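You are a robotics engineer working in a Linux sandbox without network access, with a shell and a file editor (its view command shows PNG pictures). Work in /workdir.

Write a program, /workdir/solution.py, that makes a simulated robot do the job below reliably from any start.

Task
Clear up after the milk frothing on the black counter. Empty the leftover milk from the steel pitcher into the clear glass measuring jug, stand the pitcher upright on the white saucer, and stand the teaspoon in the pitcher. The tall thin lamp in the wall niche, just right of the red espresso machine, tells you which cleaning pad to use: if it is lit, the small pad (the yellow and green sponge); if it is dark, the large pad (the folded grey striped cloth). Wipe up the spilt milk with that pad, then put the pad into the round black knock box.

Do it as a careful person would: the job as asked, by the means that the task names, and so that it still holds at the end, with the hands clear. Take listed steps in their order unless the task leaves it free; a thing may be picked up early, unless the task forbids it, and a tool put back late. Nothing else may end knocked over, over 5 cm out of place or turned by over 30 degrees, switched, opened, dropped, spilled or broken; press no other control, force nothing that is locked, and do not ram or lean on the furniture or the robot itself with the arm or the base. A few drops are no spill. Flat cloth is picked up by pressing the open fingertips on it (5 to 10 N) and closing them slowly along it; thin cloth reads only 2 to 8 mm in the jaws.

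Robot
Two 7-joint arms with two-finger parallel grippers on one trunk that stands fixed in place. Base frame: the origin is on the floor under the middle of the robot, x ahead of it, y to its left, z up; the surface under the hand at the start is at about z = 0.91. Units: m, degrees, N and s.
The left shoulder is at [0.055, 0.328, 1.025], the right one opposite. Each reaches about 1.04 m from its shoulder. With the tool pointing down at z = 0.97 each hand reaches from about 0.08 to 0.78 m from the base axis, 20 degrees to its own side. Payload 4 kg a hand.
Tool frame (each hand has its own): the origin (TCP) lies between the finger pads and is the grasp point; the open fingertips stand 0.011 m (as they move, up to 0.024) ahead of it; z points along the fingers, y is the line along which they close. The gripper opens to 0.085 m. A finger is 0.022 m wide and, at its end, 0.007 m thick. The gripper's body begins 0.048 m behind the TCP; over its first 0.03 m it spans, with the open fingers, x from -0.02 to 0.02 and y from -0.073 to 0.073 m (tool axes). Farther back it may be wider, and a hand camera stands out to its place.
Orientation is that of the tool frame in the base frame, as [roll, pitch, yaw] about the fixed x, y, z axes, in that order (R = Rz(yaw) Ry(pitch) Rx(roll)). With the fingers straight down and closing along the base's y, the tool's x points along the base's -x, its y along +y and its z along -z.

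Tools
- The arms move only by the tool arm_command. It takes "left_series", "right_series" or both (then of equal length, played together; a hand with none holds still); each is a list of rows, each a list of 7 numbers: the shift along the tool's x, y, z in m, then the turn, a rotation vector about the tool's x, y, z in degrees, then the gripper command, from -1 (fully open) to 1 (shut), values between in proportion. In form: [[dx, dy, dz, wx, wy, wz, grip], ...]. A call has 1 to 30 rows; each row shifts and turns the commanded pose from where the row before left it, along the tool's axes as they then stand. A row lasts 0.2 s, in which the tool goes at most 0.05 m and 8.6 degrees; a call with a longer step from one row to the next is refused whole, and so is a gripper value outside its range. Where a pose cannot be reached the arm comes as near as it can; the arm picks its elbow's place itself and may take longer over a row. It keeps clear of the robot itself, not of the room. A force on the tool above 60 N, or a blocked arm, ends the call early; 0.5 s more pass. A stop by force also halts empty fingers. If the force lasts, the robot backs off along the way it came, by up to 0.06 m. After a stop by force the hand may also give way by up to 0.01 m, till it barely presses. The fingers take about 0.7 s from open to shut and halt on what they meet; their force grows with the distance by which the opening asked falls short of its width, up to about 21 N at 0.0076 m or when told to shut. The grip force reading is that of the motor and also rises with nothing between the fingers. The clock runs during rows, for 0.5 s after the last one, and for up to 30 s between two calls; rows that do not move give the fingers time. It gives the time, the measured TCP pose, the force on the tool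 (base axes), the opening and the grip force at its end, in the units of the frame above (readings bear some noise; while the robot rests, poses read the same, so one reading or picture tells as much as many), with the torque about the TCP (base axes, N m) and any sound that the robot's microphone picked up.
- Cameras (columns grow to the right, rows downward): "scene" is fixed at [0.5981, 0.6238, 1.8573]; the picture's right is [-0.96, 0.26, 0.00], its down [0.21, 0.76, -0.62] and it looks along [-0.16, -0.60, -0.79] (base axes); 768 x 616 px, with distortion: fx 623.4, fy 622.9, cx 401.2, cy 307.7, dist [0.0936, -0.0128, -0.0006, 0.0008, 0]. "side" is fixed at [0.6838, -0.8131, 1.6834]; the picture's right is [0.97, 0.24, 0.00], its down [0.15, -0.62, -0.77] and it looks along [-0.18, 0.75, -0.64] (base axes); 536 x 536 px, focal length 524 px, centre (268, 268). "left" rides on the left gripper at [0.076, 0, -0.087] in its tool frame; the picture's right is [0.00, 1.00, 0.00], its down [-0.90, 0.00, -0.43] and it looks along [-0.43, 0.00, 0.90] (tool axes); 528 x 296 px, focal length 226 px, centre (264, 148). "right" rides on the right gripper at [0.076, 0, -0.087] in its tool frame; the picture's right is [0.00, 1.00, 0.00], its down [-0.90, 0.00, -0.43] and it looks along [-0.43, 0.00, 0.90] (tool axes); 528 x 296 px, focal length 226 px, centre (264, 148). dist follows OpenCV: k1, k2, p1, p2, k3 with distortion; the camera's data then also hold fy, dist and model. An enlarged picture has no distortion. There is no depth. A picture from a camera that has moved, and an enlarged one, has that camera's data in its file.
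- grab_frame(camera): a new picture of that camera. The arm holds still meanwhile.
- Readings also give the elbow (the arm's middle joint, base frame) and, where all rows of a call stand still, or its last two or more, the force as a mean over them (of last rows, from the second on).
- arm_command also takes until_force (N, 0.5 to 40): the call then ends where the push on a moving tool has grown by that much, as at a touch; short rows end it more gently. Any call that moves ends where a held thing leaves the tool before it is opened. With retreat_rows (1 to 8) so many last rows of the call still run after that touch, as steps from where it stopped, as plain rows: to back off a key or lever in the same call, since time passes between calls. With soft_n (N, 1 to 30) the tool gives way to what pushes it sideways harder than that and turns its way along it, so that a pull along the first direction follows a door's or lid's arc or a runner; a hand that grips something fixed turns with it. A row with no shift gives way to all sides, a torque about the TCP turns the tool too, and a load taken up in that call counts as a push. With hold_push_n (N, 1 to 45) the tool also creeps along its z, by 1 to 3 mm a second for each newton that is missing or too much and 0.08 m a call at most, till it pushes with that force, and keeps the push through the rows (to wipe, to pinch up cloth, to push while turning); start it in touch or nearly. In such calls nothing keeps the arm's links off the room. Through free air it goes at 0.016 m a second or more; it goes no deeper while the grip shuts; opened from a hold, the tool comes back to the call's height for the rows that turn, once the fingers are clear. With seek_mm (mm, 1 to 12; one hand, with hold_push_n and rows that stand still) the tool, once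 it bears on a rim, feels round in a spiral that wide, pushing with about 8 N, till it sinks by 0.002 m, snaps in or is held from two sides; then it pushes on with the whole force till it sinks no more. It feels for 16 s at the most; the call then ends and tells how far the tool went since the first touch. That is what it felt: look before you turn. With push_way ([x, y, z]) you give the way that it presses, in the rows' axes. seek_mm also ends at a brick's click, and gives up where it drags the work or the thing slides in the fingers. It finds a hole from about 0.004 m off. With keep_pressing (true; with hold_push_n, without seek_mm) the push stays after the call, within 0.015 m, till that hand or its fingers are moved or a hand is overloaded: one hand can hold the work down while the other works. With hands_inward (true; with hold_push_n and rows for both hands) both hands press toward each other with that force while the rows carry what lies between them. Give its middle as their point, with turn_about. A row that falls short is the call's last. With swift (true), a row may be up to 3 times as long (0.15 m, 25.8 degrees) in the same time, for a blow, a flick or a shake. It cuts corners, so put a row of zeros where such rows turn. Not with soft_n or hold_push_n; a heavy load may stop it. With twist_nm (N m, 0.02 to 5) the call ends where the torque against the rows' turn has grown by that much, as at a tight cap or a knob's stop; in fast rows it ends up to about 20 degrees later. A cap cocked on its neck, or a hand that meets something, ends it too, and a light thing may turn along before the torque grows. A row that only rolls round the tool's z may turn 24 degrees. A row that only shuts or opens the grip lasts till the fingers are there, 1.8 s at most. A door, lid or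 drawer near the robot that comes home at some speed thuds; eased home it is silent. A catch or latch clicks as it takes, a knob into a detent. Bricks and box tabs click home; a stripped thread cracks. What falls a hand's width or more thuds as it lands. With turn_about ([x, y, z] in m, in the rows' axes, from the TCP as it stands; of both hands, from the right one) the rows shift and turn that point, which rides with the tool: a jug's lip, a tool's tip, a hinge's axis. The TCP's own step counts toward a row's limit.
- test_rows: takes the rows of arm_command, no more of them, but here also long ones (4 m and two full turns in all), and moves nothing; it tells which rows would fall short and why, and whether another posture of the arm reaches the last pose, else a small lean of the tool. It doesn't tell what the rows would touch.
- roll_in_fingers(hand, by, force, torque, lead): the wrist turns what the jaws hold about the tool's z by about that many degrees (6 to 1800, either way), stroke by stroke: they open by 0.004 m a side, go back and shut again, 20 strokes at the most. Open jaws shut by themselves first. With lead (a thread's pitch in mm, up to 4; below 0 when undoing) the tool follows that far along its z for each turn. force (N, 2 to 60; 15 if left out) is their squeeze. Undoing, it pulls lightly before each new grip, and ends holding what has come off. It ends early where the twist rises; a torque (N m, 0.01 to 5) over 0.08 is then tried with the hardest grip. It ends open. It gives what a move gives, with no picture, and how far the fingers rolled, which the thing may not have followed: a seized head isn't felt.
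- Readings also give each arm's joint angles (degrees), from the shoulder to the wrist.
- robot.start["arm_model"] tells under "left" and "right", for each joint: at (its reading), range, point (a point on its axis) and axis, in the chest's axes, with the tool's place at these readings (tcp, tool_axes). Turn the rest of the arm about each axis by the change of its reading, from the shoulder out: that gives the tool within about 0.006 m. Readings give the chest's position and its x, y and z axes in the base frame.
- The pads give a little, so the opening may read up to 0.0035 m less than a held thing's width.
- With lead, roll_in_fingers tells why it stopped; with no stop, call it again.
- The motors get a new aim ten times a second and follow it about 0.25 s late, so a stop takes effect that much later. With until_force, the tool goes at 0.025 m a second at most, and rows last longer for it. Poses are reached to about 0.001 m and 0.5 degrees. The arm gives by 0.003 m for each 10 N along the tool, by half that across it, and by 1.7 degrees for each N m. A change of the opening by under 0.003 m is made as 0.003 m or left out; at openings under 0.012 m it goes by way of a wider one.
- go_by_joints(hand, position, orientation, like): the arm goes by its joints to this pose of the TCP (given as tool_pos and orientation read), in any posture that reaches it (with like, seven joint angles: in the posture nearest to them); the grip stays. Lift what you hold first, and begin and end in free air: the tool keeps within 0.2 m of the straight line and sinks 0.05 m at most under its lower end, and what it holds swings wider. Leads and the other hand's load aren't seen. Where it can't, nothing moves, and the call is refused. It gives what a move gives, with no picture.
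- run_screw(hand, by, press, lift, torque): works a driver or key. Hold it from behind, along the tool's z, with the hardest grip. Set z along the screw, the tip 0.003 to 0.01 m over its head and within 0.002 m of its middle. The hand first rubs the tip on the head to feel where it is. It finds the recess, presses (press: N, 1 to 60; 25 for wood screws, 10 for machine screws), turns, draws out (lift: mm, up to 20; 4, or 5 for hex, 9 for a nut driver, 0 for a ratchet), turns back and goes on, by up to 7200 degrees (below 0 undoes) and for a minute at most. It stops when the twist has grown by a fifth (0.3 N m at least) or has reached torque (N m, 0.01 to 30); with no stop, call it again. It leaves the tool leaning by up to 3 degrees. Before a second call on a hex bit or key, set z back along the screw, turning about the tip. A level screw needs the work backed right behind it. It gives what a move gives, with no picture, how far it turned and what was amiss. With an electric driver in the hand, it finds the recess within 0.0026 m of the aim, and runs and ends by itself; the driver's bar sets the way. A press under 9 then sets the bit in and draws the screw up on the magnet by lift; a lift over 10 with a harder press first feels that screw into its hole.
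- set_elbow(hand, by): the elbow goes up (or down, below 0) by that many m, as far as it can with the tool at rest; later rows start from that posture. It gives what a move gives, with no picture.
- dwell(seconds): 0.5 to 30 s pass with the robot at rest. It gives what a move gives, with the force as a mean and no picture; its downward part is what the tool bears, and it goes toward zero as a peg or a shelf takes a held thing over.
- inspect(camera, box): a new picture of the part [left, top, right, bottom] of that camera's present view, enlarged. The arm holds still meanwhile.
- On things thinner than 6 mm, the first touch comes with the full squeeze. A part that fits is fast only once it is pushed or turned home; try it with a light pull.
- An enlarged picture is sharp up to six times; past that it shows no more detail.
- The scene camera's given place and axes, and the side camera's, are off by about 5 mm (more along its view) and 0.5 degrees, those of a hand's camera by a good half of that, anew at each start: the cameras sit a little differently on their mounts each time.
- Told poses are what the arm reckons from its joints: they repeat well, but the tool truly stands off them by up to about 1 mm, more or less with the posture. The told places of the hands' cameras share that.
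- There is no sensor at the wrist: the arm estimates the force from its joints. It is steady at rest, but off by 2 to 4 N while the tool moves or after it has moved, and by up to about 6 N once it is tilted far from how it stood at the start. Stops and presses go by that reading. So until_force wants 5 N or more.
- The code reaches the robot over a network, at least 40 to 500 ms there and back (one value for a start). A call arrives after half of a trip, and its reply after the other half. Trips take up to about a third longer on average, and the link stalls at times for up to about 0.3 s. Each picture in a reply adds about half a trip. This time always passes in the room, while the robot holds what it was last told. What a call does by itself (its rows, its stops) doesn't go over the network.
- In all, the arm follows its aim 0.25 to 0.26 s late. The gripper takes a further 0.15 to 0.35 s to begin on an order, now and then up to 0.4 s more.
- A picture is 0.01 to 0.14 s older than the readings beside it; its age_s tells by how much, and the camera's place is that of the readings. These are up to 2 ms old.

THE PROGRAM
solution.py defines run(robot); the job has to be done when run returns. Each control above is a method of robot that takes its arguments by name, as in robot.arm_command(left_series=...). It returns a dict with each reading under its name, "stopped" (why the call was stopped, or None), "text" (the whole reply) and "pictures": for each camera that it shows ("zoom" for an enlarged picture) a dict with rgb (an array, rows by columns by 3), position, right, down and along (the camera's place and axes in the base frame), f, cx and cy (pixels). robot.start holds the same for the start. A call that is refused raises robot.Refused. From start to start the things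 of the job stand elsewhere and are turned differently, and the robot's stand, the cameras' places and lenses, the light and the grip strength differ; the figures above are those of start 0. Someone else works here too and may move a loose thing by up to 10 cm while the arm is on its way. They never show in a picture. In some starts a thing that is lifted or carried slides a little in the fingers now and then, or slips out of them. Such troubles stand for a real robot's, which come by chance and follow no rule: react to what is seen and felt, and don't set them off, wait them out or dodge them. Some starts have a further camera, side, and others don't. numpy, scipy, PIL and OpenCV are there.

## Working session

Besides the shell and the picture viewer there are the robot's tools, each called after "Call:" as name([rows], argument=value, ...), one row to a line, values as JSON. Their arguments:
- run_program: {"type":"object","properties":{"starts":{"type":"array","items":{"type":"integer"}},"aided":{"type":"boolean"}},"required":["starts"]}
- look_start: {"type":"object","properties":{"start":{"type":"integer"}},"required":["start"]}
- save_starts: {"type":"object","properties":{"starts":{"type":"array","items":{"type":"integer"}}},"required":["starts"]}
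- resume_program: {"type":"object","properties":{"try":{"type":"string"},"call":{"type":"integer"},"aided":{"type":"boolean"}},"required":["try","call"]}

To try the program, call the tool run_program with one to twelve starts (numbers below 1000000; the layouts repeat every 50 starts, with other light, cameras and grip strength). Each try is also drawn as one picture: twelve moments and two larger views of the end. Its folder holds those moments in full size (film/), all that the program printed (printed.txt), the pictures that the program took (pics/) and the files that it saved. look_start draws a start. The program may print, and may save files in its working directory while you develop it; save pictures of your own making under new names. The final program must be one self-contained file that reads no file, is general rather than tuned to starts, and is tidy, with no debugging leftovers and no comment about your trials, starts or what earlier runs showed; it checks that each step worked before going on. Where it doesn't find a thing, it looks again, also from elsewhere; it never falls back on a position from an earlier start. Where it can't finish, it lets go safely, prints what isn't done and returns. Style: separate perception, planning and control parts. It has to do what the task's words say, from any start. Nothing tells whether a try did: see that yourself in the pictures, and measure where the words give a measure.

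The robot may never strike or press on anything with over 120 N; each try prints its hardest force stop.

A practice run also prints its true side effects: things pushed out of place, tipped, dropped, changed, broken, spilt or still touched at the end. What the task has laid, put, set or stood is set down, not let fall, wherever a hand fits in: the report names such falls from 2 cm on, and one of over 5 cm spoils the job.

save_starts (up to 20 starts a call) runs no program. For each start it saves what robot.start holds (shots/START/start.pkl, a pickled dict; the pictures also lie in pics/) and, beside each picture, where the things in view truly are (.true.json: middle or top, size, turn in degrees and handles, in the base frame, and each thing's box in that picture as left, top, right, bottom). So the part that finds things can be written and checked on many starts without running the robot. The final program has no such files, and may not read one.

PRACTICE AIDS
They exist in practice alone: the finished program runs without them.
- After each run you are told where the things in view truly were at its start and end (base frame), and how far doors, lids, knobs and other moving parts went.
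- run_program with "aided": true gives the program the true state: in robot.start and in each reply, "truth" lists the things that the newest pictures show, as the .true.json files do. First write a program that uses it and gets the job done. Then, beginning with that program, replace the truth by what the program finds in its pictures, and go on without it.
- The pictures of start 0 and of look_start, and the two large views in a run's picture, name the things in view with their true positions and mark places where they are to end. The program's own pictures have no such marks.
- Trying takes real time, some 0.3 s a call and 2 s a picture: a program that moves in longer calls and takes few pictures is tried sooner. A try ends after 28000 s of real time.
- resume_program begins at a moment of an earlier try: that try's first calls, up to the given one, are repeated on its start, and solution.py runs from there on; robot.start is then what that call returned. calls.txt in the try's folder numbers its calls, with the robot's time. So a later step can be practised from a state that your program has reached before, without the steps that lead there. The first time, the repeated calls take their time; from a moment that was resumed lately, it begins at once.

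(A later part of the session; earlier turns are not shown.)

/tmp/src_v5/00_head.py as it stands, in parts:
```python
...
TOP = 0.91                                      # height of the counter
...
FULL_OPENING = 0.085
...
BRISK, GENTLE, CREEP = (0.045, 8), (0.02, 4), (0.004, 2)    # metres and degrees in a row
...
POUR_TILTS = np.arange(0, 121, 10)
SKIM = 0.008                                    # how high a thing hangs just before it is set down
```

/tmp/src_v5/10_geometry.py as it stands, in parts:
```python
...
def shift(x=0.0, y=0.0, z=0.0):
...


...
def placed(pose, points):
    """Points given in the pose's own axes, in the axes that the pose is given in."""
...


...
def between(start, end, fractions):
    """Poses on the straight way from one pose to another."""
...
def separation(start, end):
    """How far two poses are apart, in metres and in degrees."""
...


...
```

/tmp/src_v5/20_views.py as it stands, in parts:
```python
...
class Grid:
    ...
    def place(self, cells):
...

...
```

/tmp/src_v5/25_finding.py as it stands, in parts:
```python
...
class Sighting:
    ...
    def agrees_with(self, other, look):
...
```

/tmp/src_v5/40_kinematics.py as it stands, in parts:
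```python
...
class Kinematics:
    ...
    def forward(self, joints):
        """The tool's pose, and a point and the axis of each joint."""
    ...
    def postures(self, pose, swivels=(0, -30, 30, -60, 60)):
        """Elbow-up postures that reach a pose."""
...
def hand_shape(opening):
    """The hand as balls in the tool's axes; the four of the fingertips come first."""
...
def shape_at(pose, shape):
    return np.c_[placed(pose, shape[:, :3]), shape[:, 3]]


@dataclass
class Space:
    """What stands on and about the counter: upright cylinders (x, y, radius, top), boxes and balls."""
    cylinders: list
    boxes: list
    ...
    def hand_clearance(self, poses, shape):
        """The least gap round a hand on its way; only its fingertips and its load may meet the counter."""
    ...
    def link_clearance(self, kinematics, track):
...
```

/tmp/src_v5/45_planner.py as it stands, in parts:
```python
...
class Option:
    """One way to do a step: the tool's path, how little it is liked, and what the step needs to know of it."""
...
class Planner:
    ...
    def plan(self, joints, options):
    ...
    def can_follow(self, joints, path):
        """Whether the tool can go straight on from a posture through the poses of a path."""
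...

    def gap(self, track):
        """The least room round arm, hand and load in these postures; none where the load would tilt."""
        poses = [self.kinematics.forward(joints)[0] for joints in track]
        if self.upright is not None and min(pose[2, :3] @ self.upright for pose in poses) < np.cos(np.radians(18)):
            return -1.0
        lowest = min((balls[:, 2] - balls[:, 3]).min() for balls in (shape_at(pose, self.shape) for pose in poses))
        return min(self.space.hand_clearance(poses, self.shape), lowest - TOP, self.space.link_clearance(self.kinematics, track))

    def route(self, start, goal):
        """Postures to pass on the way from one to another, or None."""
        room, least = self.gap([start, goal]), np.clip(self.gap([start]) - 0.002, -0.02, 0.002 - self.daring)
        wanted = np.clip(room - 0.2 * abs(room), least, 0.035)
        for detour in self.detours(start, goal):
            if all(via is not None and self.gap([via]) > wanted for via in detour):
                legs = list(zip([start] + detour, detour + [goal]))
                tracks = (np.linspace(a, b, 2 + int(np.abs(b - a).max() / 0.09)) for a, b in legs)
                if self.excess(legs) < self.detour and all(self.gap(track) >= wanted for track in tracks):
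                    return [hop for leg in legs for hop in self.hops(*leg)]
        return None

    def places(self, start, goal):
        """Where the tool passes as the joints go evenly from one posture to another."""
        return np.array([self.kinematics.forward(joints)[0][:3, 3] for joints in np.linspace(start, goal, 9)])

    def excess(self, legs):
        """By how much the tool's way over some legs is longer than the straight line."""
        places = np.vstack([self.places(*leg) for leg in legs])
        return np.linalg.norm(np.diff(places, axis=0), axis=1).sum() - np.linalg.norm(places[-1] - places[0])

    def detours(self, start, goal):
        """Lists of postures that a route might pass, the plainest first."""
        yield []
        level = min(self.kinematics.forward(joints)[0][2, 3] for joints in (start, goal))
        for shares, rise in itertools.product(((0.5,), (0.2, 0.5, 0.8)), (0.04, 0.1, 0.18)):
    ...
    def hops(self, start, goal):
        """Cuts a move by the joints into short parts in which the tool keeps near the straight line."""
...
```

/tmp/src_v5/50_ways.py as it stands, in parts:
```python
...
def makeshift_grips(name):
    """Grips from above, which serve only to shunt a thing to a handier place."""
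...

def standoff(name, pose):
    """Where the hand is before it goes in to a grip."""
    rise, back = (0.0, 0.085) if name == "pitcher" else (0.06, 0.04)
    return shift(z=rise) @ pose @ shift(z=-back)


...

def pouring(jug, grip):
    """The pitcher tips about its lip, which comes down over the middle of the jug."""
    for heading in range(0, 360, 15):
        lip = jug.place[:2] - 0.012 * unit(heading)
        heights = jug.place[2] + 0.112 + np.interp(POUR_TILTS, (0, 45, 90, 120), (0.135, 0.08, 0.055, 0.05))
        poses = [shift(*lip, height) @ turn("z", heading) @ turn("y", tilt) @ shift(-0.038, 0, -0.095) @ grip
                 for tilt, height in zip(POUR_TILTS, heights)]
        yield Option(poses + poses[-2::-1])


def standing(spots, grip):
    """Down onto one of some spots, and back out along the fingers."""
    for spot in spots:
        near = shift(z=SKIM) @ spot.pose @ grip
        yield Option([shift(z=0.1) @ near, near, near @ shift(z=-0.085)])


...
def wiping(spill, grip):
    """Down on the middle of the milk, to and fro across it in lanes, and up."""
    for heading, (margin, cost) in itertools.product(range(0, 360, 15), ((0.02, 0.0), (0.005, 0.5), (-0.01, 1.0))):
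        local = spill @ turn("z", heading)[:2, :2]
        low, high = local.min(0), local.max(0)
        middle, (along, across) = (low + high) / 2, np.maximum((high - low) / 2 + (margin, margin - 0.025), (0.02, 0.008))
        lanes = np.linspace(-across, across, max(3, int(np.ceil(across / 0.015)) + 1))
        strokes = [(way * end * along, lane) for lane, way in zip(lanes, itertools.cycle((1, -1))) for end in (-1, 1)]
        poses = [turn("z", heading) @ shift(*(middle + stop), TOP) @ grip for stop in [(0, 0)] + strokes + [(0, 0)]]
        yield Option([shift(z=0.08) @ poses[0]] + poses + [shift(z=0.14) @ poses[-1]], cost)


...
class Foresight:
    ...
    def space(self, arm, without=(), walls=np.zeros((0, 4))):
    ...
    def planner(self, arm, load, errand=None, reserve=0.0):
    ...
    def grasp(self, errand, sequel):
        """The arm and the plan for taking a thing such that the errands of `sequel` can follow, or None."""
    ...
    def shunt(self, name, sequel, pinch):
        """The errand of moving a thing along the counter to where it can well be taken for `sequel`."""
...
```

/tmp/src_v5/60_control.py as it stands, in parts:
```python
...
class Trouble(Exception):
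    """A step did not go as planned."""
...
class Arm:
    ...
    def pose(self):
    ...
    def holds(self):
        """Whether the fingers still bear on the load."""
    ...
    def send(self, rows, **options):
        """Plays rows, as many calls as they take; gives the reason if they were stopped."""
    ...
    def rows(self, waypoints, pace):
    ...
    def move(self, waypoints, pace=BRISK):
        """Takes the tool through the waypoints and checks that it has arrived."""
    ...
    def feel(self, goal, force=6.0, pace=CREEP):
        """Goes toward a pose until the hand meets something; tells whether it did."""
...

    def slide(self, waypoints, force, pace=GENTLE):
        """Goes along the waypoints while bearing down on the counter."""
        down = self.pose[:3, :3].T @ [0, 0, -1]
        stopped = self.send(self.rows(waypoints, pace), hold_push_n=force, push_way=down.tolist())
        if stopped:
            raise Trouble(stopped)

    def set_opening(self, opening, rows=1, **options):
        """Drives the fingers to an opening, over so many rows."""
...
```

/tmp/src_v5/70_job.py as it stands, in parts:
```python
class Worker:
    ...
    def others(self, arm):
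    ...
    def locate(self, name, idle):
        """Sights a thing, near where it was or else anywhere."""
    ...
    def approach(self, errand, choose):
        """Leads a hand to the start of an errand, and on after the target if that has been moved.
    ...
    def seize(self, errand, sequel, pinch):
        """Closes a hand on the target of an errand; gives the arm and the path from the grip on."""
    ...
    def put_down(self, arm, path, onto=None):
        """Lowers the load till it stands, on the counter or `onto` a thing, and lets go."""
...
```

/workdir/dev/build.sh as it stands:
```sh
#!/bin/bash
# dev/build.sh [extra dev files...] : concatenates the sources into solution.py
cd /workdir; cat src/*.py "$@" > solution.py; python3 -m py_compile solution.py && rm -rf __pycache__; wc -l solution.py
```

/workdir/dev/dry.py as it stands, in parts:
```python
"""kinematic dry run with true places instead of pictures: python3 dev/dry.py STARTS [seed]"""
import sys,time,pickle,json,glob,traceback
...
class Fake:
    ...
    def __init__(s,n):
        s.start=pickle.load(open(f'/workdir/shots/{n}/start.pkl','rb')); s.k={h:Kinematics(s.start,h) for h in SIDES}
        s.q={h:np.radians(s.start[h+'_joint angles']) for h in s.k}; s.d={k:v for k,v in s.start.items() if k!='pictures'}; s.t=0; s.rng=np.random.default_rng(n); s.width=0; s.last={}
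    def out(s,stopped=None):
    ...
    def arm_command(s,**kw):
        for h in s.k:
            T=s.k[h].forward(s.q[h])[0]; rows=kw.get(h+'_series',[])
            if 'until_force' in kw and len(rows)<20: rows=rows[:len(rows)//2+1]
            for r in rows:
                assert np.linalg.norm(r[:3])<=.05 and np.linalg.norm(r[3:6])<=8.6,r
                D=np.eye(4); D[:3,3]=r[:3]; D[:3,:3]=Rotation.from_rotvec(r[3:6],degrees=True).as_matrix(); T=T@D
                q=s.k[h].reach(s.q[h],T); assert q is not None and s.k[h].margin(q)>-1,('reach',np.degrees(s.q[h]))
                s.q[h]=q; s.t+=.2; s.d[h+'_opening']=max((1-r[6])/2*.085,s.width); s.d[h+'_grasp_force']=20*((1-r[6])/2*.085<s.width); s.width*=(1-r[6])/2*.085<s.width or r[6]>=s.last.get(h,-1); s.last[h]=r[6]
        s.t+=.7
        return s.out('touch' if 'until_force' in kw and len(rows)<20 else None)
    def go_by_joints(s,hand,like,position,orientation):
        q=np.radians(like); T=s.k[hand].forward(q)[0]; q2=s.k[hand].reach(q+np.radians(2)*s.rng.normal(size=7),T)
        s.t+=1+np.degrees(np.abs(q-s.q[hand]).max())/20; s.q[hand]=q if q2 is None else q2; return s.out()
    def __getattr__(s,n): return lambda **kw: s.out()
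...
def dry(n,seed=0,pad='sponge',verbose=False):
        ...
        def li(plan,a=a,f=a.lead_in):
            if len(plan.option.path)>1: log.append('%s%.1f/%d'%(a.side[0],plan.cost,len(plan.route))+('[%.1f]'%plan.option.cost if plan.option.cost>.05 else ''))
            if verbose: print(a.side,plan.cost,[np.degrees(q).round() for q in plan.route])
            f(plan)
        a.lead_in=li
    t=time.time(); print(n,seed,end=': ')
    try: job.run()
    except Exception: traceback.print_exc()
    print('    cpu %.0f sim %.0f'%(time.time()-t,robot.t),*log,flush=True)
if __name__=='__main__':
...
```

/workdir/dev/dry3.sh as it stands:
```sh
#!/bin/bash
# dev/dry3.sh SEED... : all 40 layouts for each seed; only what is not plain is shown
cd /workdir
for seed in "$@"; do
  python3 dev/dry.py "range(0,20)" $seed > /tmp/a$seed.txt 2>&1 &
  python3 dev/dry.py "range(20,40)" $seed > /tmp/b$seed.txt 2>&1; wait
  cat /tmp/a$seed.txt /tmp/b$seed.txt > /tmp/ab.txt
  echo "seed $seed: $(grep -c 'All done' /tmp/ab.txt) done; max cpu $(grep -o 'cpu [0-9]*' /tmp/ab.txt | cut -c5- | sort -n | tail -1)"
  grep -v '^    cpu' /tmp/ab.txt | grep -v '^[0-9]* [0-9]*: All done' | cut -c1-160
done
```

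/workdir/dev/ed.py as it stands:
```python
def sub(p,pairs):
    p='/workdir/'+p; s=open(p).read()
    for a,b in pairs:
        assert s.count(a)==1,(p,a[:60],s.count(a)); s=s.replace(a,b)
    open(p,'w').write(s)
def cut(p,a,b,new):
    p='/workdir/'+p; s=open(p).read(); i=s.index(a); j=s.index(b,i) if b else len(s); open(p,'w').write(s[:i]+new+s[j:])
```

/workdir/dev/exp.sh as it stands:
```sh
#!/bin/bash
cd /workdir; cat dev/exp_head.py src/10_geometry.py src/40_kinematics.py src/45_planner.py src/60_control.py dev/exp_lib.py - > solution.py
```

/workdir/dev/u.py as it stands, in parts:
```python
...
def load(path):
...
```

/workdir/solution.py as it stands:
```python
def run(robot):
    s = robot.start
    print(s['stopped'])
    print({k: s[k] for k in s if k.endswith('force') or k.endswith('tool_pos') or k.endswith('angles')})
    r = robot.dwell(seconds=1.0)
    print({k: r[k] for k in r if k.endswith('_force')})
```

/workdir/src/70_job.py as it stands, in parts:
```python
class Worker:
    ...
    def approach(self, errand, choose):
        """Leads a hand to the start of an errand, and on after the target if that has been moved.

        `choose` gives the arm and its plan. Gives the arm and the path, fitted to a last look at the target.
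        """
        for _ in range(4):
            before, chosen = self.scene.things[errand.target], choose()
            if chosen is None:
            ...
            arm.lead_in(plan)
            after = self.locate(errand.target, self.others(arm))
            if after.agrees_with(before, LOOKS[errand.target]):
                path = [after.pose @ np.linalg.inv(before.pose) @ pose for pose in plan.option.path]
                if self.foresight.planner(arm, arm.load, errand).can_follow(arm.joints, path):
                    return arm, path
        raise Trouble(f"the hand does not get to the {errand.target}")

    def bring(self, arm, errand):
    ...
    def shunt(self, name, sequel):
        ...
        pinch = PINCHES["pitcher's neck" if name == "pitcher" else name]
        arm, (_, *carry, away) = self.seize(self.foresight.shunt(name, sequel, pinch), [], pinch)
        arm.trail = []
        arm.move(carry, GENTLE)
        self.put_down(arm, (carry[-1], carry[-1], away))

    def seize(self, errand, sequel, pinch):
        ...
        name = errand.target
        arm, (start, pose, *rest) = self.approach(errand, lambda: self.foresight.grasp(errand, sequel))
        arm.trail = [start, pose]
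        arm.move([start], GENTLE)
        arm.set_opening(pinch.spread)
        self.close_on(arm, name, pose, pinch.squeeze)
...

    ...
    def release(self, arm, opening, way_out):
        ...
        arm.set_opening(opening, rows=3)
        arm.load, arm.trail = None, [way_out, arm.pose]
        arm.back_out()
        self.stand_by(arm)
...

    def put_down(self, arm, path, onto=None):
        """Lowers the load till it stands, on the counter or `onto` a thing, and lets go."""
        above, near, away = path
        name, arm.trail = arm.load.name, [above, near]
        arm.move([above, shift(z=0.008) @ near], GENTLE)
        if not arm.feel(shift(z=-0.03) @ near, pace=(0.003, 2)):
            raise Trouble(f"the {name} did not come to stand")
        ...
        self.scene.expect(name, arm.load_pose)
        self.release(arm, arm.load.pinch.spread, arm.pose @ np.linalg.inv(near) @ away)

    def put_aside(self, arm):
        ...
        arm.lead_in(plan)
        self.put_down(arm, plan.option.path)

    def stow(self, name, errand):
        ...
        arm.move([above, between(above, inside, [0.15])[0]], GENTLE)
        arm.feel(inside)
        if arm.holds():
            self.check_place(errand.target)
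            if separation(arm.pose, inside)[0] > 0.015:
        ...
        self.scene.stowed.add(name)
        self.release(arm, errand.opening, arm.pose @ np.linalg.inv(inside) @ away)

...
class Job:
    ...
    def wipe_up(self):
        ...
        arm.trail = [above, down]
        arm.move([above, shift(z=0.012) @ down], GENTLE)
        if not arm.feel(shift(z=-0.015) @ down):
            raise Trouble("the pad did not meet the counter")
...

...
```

```bash
cd /workdir && python3 - <<'EOF'
import sys; sys.path.insert(0,'dev')
from ed import sub,cut
sub('src/00_head.py',[("SKIM = 0.008 ","CRUISE = 0.135                                  # how high hands and loads travel, to pass over all the things\nSKIM = 0.008 ")])

cut('src/45_planner.py','    def gap(self, track):','    def places(self','''    def gap(self, track):
        """The least room round arm, hand and load in these postures; none where the load would tilt."""
        poses = [self.kinematics.forward(joints)[0] for joints in track]
        if self.upright is not None and min(pose[2, :3] @ self.upright for pose in poses) < np.cos(np.radians(18)):
            return -1.0
        return min(self.space.hand_clearance(poses, self.shape), self.height(track), self.space.link_clearance(self.kinematics, track))

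    def height(self, track):
        """How low over the counter hand and load come in these postures."""
        return min(headroom(self.kinematics.forward(joints)[0], self.shape) for joints in track)

    def route(self, start, goal):
        """Postures to pass on the way from one to another, or None; it dips among the things only where it must."""
        wanted, best, highest = min(self.height([start, goal]), CRUISE) - 0.01, None, -np.inf
        for legs, height in itertools.islice(self.free_routes(start, goal), 8):
            if height > highest:
                best, highest = legs, height
            if highest > wanted:
                break
        return best and [hop for leg in best for hop in self.hops(*leg)]

    def free_routes(self, start, goal):
        """The legs of each route that keeps clear of everything, and how low it comes."""
        room, least = self.gap([start, goal]), np.clip(self.gap([start]) - 0.002, -0.02, 0.002 - self.daring)
        wanted = np.clip(room - 0.2 * abs(room), least, 0.035)
        for detour in self.detours(start, goal):
            if all(via is not None and self.gap([via]) > wanted for via in detour):
                legs = list(zip([start] + detour, detour + [goal]))
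                tracks = [np.linspace(a, b, 2 + int(np.abs(b - a).max() / 0.09)) for a, b in legs]
                if self.excess(legs) < self.detour and all(self.gap(track) >= wanted for track in tracks):
                    yield legs, self.height(np.vstack(tracks))

''')
sub('src/40_kinematics.py',[('''    return np.c_[placed(pose, shape[:, :3]), shape[:, 3]]
''','''    return np.c_[placed(pose, shape[:, :3]), shape[:, 3]]


def headroom(pose, shape):
    """How high over the counter a shape hangs."""
    return float((placed(pose, shape[:, :3])[:, 2] - shape[:, 3]).min() - TOP)
''')])

cut('src/50_ways.py','def standoff(name, pose):','def pouring(','''def overhead(pose):
    """A pose of the open hand, raised till that passes over all the things."""
    return shift(z=max(CRUISE - headroom(pose, hand_shape(FULL_OPENING)), 0.01)) @ pose


def way_in(name, pose):
    """Straight down from over the things to just short of a grip, and in to it."""
    rise, back = (0.0, 0.085) if name == "pitcher" else (0.06, 0.04)
    short = shift(z=rise) @ pose @ shift(z=-back)
    return [overhead(short), short, pose]


def taking(name, choice, thing, _):
    """In to one of a choice of grips, and up."""
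    for grip, cost in choice:
        yield Option([*way_in(name, thing.pose @ grip), shift(z=CRUISE) @ thing.pose @ grip], cost, grip)


def shunting(name, spots, thing, _):
    """In to a makeshift grip, just over the counter to one of some spots, and out."""
    for (grip, cost), spot in itertools.product(makeshift_grips(name), spots):
        carry = [shift(z=SKIM) @ pose @ grip for pose in between(thing.pose, spot.pose, np.linspace(0, 1, 5))]
        yield Option(way_in(name, thing.pose @ grip) + carry + way_in(name, spot.pose @ grip)[1::-1], cost, grip)


''')
sub('src/50_ways.py',[('''    """Down onto one of some spots, and back out along the fingers."""
    for spot in spots:
        near = shift(z=SKIM) @ spot.pose @ grip
        yield Option([shift(z=0.1) @ near, near, near @ shift(z=-0.085)])
''','''    """Down onto one of some spots, back out along the fingers, and up."""
    for spot in spots:
        near = shift(z=SKIM) @ spot.pose @ grip
        away = near @ shift(z=-0.085)
        yield Option([shift(z=TOP + CRUISE - spot.place[2]) @ spot.pose @ grip, near, away, overhead(away)])
'''),
('''        yield Option([shift(z=0.08) @ poses[0]] + poses + [shift(z=0.14) @ poses[-1]], cost)''','''        yield Option([shift(z=CRUISE) @ poses[0], *poses, shift(z=CRUISE) @ poses[-1]], cost)''')])

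sub('src/60_control.py',[('''    def slide(self''','''    def lower(self, waypoints):
        """Takes the tool down among the things, and gives up at once if it meets one."""
        if self.send(self.rows(waypoints, GENTLE), until_force=10.0):
            raise Trouble(f"something is in the way of the {self.side} hand")

    def slide(self''')])

sub('src/70_job.py',[('''            after = self.locate(errand.target, self.others(arm))
            if after.agrees_with(before, LOOKS[errand.target]):
                path = [after.pose @ np.linalg.inv(before.pose) @ pose for pose in plan.option.path]
                if self.foresight.planner(arm, arm.load, errand).can_follow(arm.joints, path):
                    return arm, path
        raise Trouble(f"the hand does not get to the {errand.target}")
''','''            path = self.refit(arm, errand, plan.option.path)
            if path:
                return arm, path
        raise Trouble(f"the hand does not get to the {errand.target}")

    def refit(self, arm, errand, path, before):
        """A path for the target as it stood `before`, fitted to a new look; None where things have moved too much."""
        after = self.locate(errand.target, self.others(arm))
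        path = [after.pose @ np.linalg.inv(before.pose) @ pose for pose in path]
        fits = after.agrees_with(before, LOOKS[errand.target])
        return path if fits and self.foresight.planner(arm, arm.load, errand).can_follow(arm.joints, path) else None
'''.replace("plan.option.path)","plan.option.path, before)")),
('''        arm, (_, *carry, away) = self.seize(self.foresight.shunt(name, sequel, pinch), [], pinch)
        arm.trail = []
        arm.move(carry, GENTLE)
        self.put_down(arm, (carry[-1], carry[-1], away))
''','''        arm, (_, *carry, away, over) = self.seize(self.foresight.shunt(name, sequel, pinch), [], pinch)
        arm.trail = []
        arm.move(carry, GENTLE)
        self.put_down(arm, (carry[-1], carry[-1], away, over))
'''),
('''        arm, (start, pose, *rest) = self.approach(errand, lambda: self.foresight.grasp(errand, sequel))
        arm.trail = [start, pose]
        arm.move([start], GENTLE)
''','''        arm, path = self.approach(errand, lambda: self.foresight.grasp(errand, sequel))
        arm.trail = path[:3]
        arm.lower(path[:2])
        path = self.refit(arm, errand, path[1:], self.scene.things[name])
        if path is None:
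            raise Trouble(f"the way to the {name} has changed")
        short, pose, *rest = path
        arm.trail[1:] = short, pose
        arm.move([short], GENTLE)
'''),
('''        arm.load, arm.trail = None, [way_out, arm.pose]
''','''        arm.load, arm.trail = None, [*reversed(way_out), arm.pose]
'''),
('''        above, near, away = path
        name, arm.trail = arm.load.name, [above, near]
        arm.move([above, shift(z=0.008) @ near], GENTLE)
''','''        above, near, *way_out = path
        name, arm.trail = arm.load.name, [above, near]
        arm.lower([above, shift(z=0.008) @ near])
'''),
('''arm.pose @ np.linalg.inv(near) @ away)''','''[arm.pose @ np.linalg.inv(near) @ pose for pose in way_out])'''),
('''        arm.feel(inside)
        if arm.holds():
''','''        if arm.feel(inside) and arm.holds() and separation(arm.pose, inside)[0] > 0.015:
            arm.feel(inside)
        if arm.holds():
'''),
('''arm.pose @ np.linalg.inv(inside) @ away)''','''[arm.pose @ np.linalg.inv(inside) @ away])'''),
('''        arm.move([above, shift(z=0.012) @ down], GENTLE)
''','''        arm.lower([above, shift(z=0.012) @ down])
''')])
sub('dev/dry.py',[("            if 'until_force' in kw and len(rows)<20: rows","            if kw.get('until_force',99)<8 and len(rows)<20: rows"),
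("'touch' if 'until_force' in kw and len(rows)<20","'touch' if kw.get('until_force',99)<8 and len(rows)<20"),
("        s.t+=1+np.degrees(","""        for a in np.linspace(s.q[hand],q,12)[1:-1]:
            B=shape_at(s.k[hand].forward(a)[0],hand_shape(.085)); s.low+=[tuple(c) for c in np.rint(B[B[:,2]-B[:,3]<TOP+.113,:2]/.03).astype(int)]
        s.t+=1+np.degrees("""),("s.last={}","s.last={}; s.low=[]"),
("print('    cpu %.0f sim %.0f'%(time.time()-t,robot.t)","print('    cpu %.0f sim %.0f low %d'%(time.time()-t,robot.t,len(set(robot.low)))")])
sub('dev/dry3.sh',[("max cpu","low $(grep -o 'low [0-9]*' /tmp/ab.txt | cut -c5- | sort -n | tr '\\n' ' '); max cpu")])
EOF
grep -n "standoff" src/* dev/inject.py; dev/build.sh; python3 dev/dry.py "[32,0,1]"; cat src/10_geometry.py | sed -n 40,78p
```

```text
1906 solution.py
32 0: All done.
    cpu 8 sim 208 low 0 r0.8/2 r0.7/6 r0.6/5 r0.3/1 r0.7/2 l0.9/2[0.2] l0.3/1 l1.1/2[0.7]
0 0: All done.
    cpu 8 sim 205 low 0 r1.7/2[0.4] r0.6/3 r0.4/2 r0.4/1 r0.7/2 l0.7/1[0.2] l0.4/1 l1.6/3[0.7]
1 0: All done.
    cpu 16 sim 229 low 0 r0.7/2 l0.9/3 l0.5/3 l0.5/2 r0.4/1 r0.7/2 l0.9/1[0.4] l0.3/1 l1.3/2[0.6]

def tool_pose(point, heading, descent, camera_ahead=True):
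    """The fingers point along `heading`, `descent` degrees below level, and close along a level line.

    The hand's camera is on the upper (far) side of the fingers, or else on the lower (near) side.
    """
    return shift(*point) @ turn("z", heading) @ turn("y", 90 + descent) @ turn("z", 180 if camera_ahead else 0)


def between(start, end, fractions):
    """Poses on the straight way from one pose to another."""
    swing = Rotation.from_matrix(start[:3, :3].T @ end[:3, :3]).as_rotvec()
    fractions = np.asarray(fractions, float)[:, None]
    poses = np.tile(np.eye(4), (len(fractions), 1, 1))
    poses[:, :3, :3] = start[:3, :3] @ Rotation.from_rotvec(fractions * swing).as_matrix()
    poses[:, :3, 3] = start[:3, 3] + fractions * (end[:3, 3] - start[:3, 3])
    return list(poses)


def separation(start, end):
    """How far two poses are apart, in metres and in degrees."""
    cosine = (np.trace(start[:3, :3].T @ end[:3, :3]) - 1) / 2
    return np.linalg.norm(end[:3, 3] - start[:3, 3]), np.degrees(np.arccos(np.clip(cosine, -1, 1)))


def subdivided(waypoints, step, swing, eased=False):
    """Poses along the waypoints, at most `step` metres and `swing` degrees apart, without the first."""
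    gaps = [separation(a, b) for a, b in zip(waypoints, waypoints[1:])]
    marks = np.cumsum([0] + [max(way / step, angle / swing, 1e-9) for way, angle in gaps])
    ramp = 2 if eased else 0
    count = max(1, int(np.ceil(marks[-1])) + ramp)
    pace = np.minimum(ramp + 1, np.minimum(np.arange(count) + 1, count - np.arange(count)))
    poses = []
    for mark in np.cumsum(pace) / pace.sum() * marks[-1]:
        leg = min(np.searchsorted(marks, mark) - 1, len(gaps) - 1)
        poses += between(waypoints[leg], waypoints[leg + 1], [(mark - marks[leg]) / (marks[leg + 1] - marks[leg])])
    return poses
```

```bash
cd /workdir && python3 - <<'EOF'
import sys; sys.path.insert(0,'dev')
from ed import sub,cut
sub('src/70_job.py',[('''        arm.trail = path[:3]
        arm.lower''','''        arm.trail = path[:3]
        arm.set_opening(pinch.spread)
        arm.lower'''),('''        arm.move([short], GENTLE)
        arm.set_opening(pinch.spread)
''','''        arm.move([short], GENTLE)
''')])
EOF
sed -n 52,140p src/70_job.py; dev/build.sh; timeout 560 dev/dry3.sh 0
```

```text
        found = found or self.look_for(lambda: self.scene.sight(name), LOOKOUTS, idle)
        if not found:
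            raise Trouble(f"the {name} is not to be seen")
        return found

    def approach(self, errand, choose):
        """Leads a hand to the start of an errand, and on after the target if that has been moved.

        `choose` gives the arm and its plan. Gives the arm and the path, fitted to a last look at the target.
        """
        for _ in range(4):
            before, chosen = self.scene.things[errand.target], choose()
            if chosen is None:
                raise NoWay(f"no arm has a way to the {errand.target}")
            arm, plan = chosen
            self.stand_by(*self.others(arm))
            arm.lead_in(plan)
            path = self.refit(arm, errand, plan.option.path, before)
            if path:
                return arm, path
        raise Trouble(f"the hand does not get to the {errand.target}")

    def refit(self, arm, errand, path, before):
        """A path for the target as it stood `before`, fitted to a new look; None where things have moved too much."""
        after = self.locate(errand.target, self.others(arm))
        path = [after.pose @ np.linalg.inv(before.pose) @ pose for pose in path]
        fits = after.agrees_with(before, LOOKS[errand.target])
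        return path if fits and self.foresight.planner(arm, arm.load, errand).can_follow(arm.joints, path) else None

    def bring(self, arm, errand):
        """Carries the load to the start of an errand; gives the path from there on."""
        def choose():
            plan = next(self.foresight.plans(arm, arm.joints, arm.load, errand), None)
            return plan and (arm, plan)

        path = self.approach(errand, choose)[1]
        self.check_hold(arm)
        return path

    def take(self, name, sequel):
        """Takes a thing such that the errands of `sequel` can be done, if need be from a handier place; gives the arm."""
        arm = self.holder(name)
        if arm:
            return arm
        for needed in [name] + [errand.target for errand in sequel if errand.target in LOOKS]:
            if needed not in self.scene.things or not self.scene.things[needed].score:
                self.locate(needed, self.arms)
        try:
            return self.pick_up(name, sequel)
        except NoWay:
            self.shunt(name, sequel)
            return self.pick_up(name, sequel)

    def pick_up(self, name, sequel):
        arm, (_, lifted) = self.seize(fetching(name, grips(name)), sequel, PINCHES[name])
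        arm.trail = []
        arm.move([lifted], GENTLE)
        self.check_hold(arm)
        return arm

    def shunt(self, name, sequel):
        """Moves a thing along the counter to where it can be picked up."""
        pinch = PINCHES["pitcher's neck" if name == "pitcher" else name]
        arm, (_, *carry, away, over) = self.seize(self.foresight.shunt(name, sequel, pinch), [], pinch)
        arm.trail = []
        arm.move(carry, GENTLE)
        self.put_down(arm, (carry[-1], carry[-1], away, over))

    def seize(self, errand, sequel, pinch):
        """Closes a hand on the target of an errand; gives the arm and the path from the grip on."""
        name = errand.target
        arm, path = self.approach(errand, lambda: self.foresight.grasp(errand, sequel))
        arm.trail = path[:3]
        arm.set_opening(pinch.spread)
        arm.lower(path[:2])
        path = self.refit(arm, errand, path[1:], self.scene.things[name])
        if path is None:
            raise Trouble(f"the way to the {name} has changed")
        short, pose, *rest = path
        arm.trail[1:] = short, pose
        arm.move([short], GENTLE)
        self.close_on(arm, name, pose, pinch.squeeze)
        arm.load = Load(name, np.linalg.inv(self.scene.things[name].pose) @ arm.pose, pinch)
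        self.scene.remove(name)
        self.check_hold(arm)
        return arm, [pose, *rest]

    @staticmethod
    def close_on(arm, name, pose, squeeze):
1906 solution.py
seed 0: 40 done; low 0 0 0 0 0 0 0 0 0 0 0 0 0 0 0 0 0 0 0 0 0 0 0 0 0 0 0 0 0 0 0 0 0 0 0 0 0 0 0 0 ; max cpu 29
```

```bash
cd /workdir && (ATT=8 dev/dry3.sh 1 2 3; PAD=cloth ATT=8 dev/dry3.sh 4) > /tmp/dry_out.txt 2>&1; cat /tmp/dry_out.txt
```

```text
Still running in the background as job /tmp/bash_jobs.1000/9d306cc47eda (pid 11021).
```

```bash
cat /tmp/dry_out.txt
```

```text
seed 1: 40 done; low 0 0 0 0 0 0 0 0 0 0 0 0 0 0 0 0 0 0 0 0 0 0 0 0 0 0 0 0 0 0 0 0 0 0 0 0 0 0 0 1 ; max cpu 28
seed 2: 40 done; low 0 0 0 0 0 0 0 0 0 0 0 0 0 0 0 0 0 0 0 0 0 0 0 0 0 0 0 0 0 0 0 0 0 0 0 0 0 0 0 0 ; max cpu 26
seed 3: 40 done; low 0 0 0 0 0 0 0 0 0 0 0 0 0 0 0 0 0 0 0 0 0 0 0 0 0 0 0 0 0 0 0 0 0 0 0 0 0 0 0 1 ; max cpu 273
22 3: wipe_up: no arm has a way to the sponge
bin_pad: no arm has a way to the knock box
All done.
seed 4: 40 done; low 0 0 0 0 0 0 0 0 0 0 0 0 0 0 0 0 0 0 0 0 0 0 0 0 0 0 0 0 0 0 0 0 0 0 0 0 0 0 0 0 ; max cpu 25
```

```bash
cd /workdir && dev/build.sh dev/debug.py && cat dev/sum.py
```

```text
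1992 solution.py
"""summary of the logs of a try: python3 dev/sum.py 026"""
import sys,glob,re,collections
S=collections.defaultdict(list)
for f in sorted(glob.glob(f'/workdir/runs/{sys.argv[1]}_start*/log.txt')):
    s=f.split('start')[1].split('/')[0]; o=[]; step=''
    for l in open(f):
        if l.startswith('STEP'): step=l.split()[1]
        if l.startswith('TROUBLE') and 'no arm has a way to the pitcher' not in l: o.append(l[8:70].strip())
        if 'heard' in l: o.append(step+' '+l.split()[0]+l[l.index('heard')+5:].strip()[:25])
        if 'NONE' in l and not (step=='stand_spoon' and 'spoon NONE' in l): o.append(l.strip())
        m=re.match(r'  SIGHT (\S+) (.*?) [-\d.]+ [-\d.]+ [-\d]+ s([\d.]+)(?: err (\S+) (\S+) (\S+))?',l)
        if m:
            S[m[2]].append((float(m[3]),s,m[1]))
            if m[4] and (abs(float(m[4]))>4 or abs(float(m[5]))>4 or abs(float(m[6]))>6): o.append(l.strip()[6:])
        m=re.match(r'  SHARE (\S+) (\S+) (\S+)',l)
        if m: S[m[2]].append((float(m[3]),s,m[1]))
        if 'WIPED' in l and 'False' in l: o.append(l.strip())
    if o: print(s,o)
for k,v in S.items(): print(k,len(v),sorted(v)[:3])
```

Call:
run_program(starts=[73132,45,30411,22], aided=true)

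```text
start 73132: the program ran to its end; ended at 363 s after 232 calls; force stops 0; side effects: none; picture: runs/040_start73132/film.png
truly, at the start (base frame, m): milk pitcher middle [0.614, -0.206, 0.958], turned -160.0 degrees; measuring jug middle [0.744, 0.107, 0.966], turned 72.0 degrees; saucer middle [0.692, -0.347, 0.919], turned 9.0 degrees; teaspoon middle [0.347, -0.013, 0.917], turned 166.0 degrees; sponge middle [0.5, 0.307, 0.926]; knock box middle [0.734, 0.416, 0.97], turned 177.0 degrees
truly, at the end (base frame, m): milk pitcher middle [0.705, -0.342, 0.972], turned -147.0 degrees; measuring jug middle [0.744, 0.107, 0.966], turned 72.0 degrees; saucer middle [0.691, -0.347, 0.919], turned 11.0 degrees; teaspoon middle [0.694, -0.364, 0.993], turned 99.0 degrees; sponge middle [0.758, 0.415, 0.963]; knock box middle [0.734, 0.416, 0.97], turned 177.0 degrees; right steam knob middle [0.661, 0.638, 1.346], turned to -0.0 degrees (shut 0.0, open 120.0); right steam arm middle [0.714, 0.583, 1.205], turned to 0.0 degrees (shut 0.0, open 100.0); bar cloth middle [0.429, 0.431, 0.913], its own corners [[0.377, 0.475, 0.911], [0.375, 0.469, 0.913], [0.376, 0.468, 0.914], [0.379, 0.472, 0.917]], 28% lying open
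truly, parts that move: right steam arm turns from 0 (shut) to 100 (open) degrees: 0 at the start, 0 to 0 on the way, 0 at the end; right steam knob turns from 0 (shut) to 120 (open) degrees: -0 at the start, -0 to -0 on the way, -0 at the end
All done.

start 45: the program ran to its end; ended at 612 s after 317 calls; force stops 0; side effects: none; picture: runs/040_start45/film.png
truly, at the start (base frame, m): milk pitcher middle [0.473, -0.368, 0.958], turned -97.0 degrees; measuring jug middle [0.574, -0.038, 0.966], turned -57.0 degrees; saucer middle [0.605, -0.423, 0.919], turned 95.0 degrees; teaspoon middle [0.546, -0.218, 0.917], turned -90.0 degrees; sponge middle [0.366, 0.438, 0.926]; knock box middle [0.669, 0.206, 0.97], turned -107.0 degrees; bar cloth middle [0.479, 0.481, 0.913], its own corners [[0.427, 0.525, 0.911], [0.425, 0.519, 0.913], [0.426, 0.518, 0.914], [0.429, 0.522, 0.917]], 28% lying open
truly, at the end (base frame, m): milk pitcher middle [0.617, -0.416, 0.972], turned -135.0 degrees; measuring jug middle [0.574, -0.038, 0.966], turned -57.0 degrees; saucer middle [0.604, -0.423, 0.919], turned 96.0 degrees; teaspoon middle [0.612, -0.424, 0.99], turned 179.0 degrees; sponge middle [0.658, 0.184, 0.963]; knock box middle [0.669, 0.206, 0.97], turned -107.0 degrees; bar cloth middle [0.479, 0.481, 0.913], its own corners [[0.427, 0.525, 0.911], [0.425, 0.519, 0.913], [0.426, 0.518, 0.914], [0.429, 0.522, 0.917]], 28% lying open; wall television button middle [0.807, -0.499, 1.431], slid to -0.0 (shut 0.0, open 0.002)
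truly, parts that move: wall television button slides from 0 (shut) to 2 (open) mm: -0 at the start, -0 to -0 on the way, -0 at the end; right steam arm turns from 0 (shut) to 100 (open) degrees: 0 at the start, 0 to 0 on the way, 0 at the end
empty_pitcher: no arm has a way to the pitcher
stand_spoon: the spoon is not in the fingers
All done.

start 30411: the program ran to its end; ended at 324 s after 237 calls; force stops 0; side effects: none; picture: runs/040_start30411/film.png
truly, at the start (base frame, m): milk pitcher middle [0.541, -0.506, 0.958], turned -27.0 degrees; measuring jug middle [0.625, -0.151, 0.966], turned 106.0 degrees; saucer middle [0.697, -0.337, 0.919], turned 170.0 degrees; teaspoon middle [0.368, -0.269, 0.917], turned -75.0 degrees; sponge middle [0.547, 0.314, 0.926]; knock box middle [0.75, 0.082, 0.97], turned -180.0 degrees; bar cloth middle [0.429, 0.381, 0.913], its own corners [[0.377, 0.425, 0.911], [0.375, 0.419, 0.913], [0.376, 0.418, 0.914], [0.379, 0.422, 0.917]], 28% lying open; right steam arm middle [0.714, 0.533, 1.205], turned to 0.0 degrees (shut 0.0, open 100.0); right steam knob middle [0.661, 0.588, 1.346], turned to -0.0 degrees (shut 0.0, open 120.0)
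truly, at the end (base frame, m): milk pitcher middle [0.683, -0.327, 0.972], turned -38.0 degrees; measuring jug middle [0.625, -0.151, 0.966], turned 106.0 degrees; saucer middle [0.697, -0.337, 0.919], turned 170.0 degrees; teaspoon middle [0.71, -0.333, 0.993], turned -162.0 degrees; sponge middle [0.776, 0.082, 0.963]; knock box middle [0.75, 0.082, 0.97], turned -180.0 degrees; right steam knob middle [0.661, 0.588, 1.346], turned to -0.0 degrees (shut 0.0, open 120.0); right steam arm middle [0.714, 0.533, 1.205], turned to 0.0 degrees (shut 0.0, open 100.0); bar cloth middle [0.429, 0.381, 0.913], its own corners [[0.377, 0.425, 0.911], [0.375, 0.419, 0.913], [0.376, 0.418, 0.914], [0.379, 0.422, 0.917]], 28% lying open
truly, parts that move: right steam arm turns from 0 (shut) to 100 (open) degrees: 0 at the start, 0 to 0 on the way, 0 at the end; right steam knob turns from 0 (shut) to 120 (open) degrees: -0 at the start, -0 to -0 on the way, -0 at the end
All done.

start 22: the program ran to its end; ended at 307 s after 232 calls; force stops 0; side effects: none; picture: runs/040_start22/film.png
truly, at the start (base frame, m): milk pitcher middle [0.472, -0.502, 0.958], turned -63.0 degrees; measuring jug middle [0.692, -0.146, 0.966], turned 142.0 degrees; saucer middle [0.435, -0.241, 0.919], turned -78.0 degrees; teaspoon middle [0.382, -0.363, 0.917], turned 167.0 degrees; sponge middle [0.627, 0.245, 0.926]; knock box middle [0.743, 0.416, 0.97], turned -89.0 degrees; bar cloth middle [0.429, 0.381, 0.913], its own corners [[0.377, 0.425, 0.911], [0.375, 0.419, 0.913], [0.376, 0.418, 0.914], [0.379, 0.422, 0.917]], 28% lying open; right steam arm middle [0.714, 0.533, 1.205], turned to 0.0 degrees (shut 0.0, open 100.0); right steam knob middle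 [0.661, 0.588, 1.346], turned to -0.0 degrees (shut 0.0, open 120.0)
truly, at the end (base frame, m): milk pitcher middle [0.418, -0.236, 0.972], turned -1.0 degrees; measuring jug middle [0.692, -0.146, 0.966], turned 142.0 degrees; saucer middle [0.436, -0.241, 0.919], turned -79.0 degrees; teaspoon middle [0.446, -0.248, 0.993], turned 139.0 degrees; sponge middle [0.746, 0.38, 0.963]; knock box middle [0.741, 0.415, 0.97], turned -90.0 degrees; right steam knob middle [0.661, 0.588, 1.346], turned to -0.0 degrees (shut 0.0, open 120.0); right steam arm middle [0.714, 0.533, 1.205], turned to 0.0 degrees (shut 0.0, open 100.0); bar cloth middle [0.429, 0.381, 0.913], its own corners [[0.377, 0.425, 0.911], [0.375, 0.419, 0.913], [0.376, 0.418, 0.914], [0.379, 0.422, 0.917]], 28% lying open; wall television button middle [0.757, -0.599, 1.431], slid to -0.0 (shut 0.0, open 0.002)
truly, parts that move: right steam arm turns from 0 (shut) to 100 (open) degrees: 0 at the start, 0 to 0 on the way, 0 at the end; right steam knob turns from 0 (shut) to 120 (open) degrees: -0 at the start, -0 to -0 on the way, -0 at the end; wall television button slides from 0 (shut) to 2 (open) mm: -0 at the start, -0 to -0 on the way, -0 at the end; right flush button slides from 0 (shut) to 2 (open) mm: -0 at the start, -0 to -0 on the way, -0 at the end; right double shot button slides from 0 (shut) to 2 (open) mm: -0 at the start, -0 to -0 on the way, -0 at the end; right single shot button slides from 0 (shut) to 2 (open) mm: -0 at the start, -0 to -0 on the way, -0 at the end
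All done.
```

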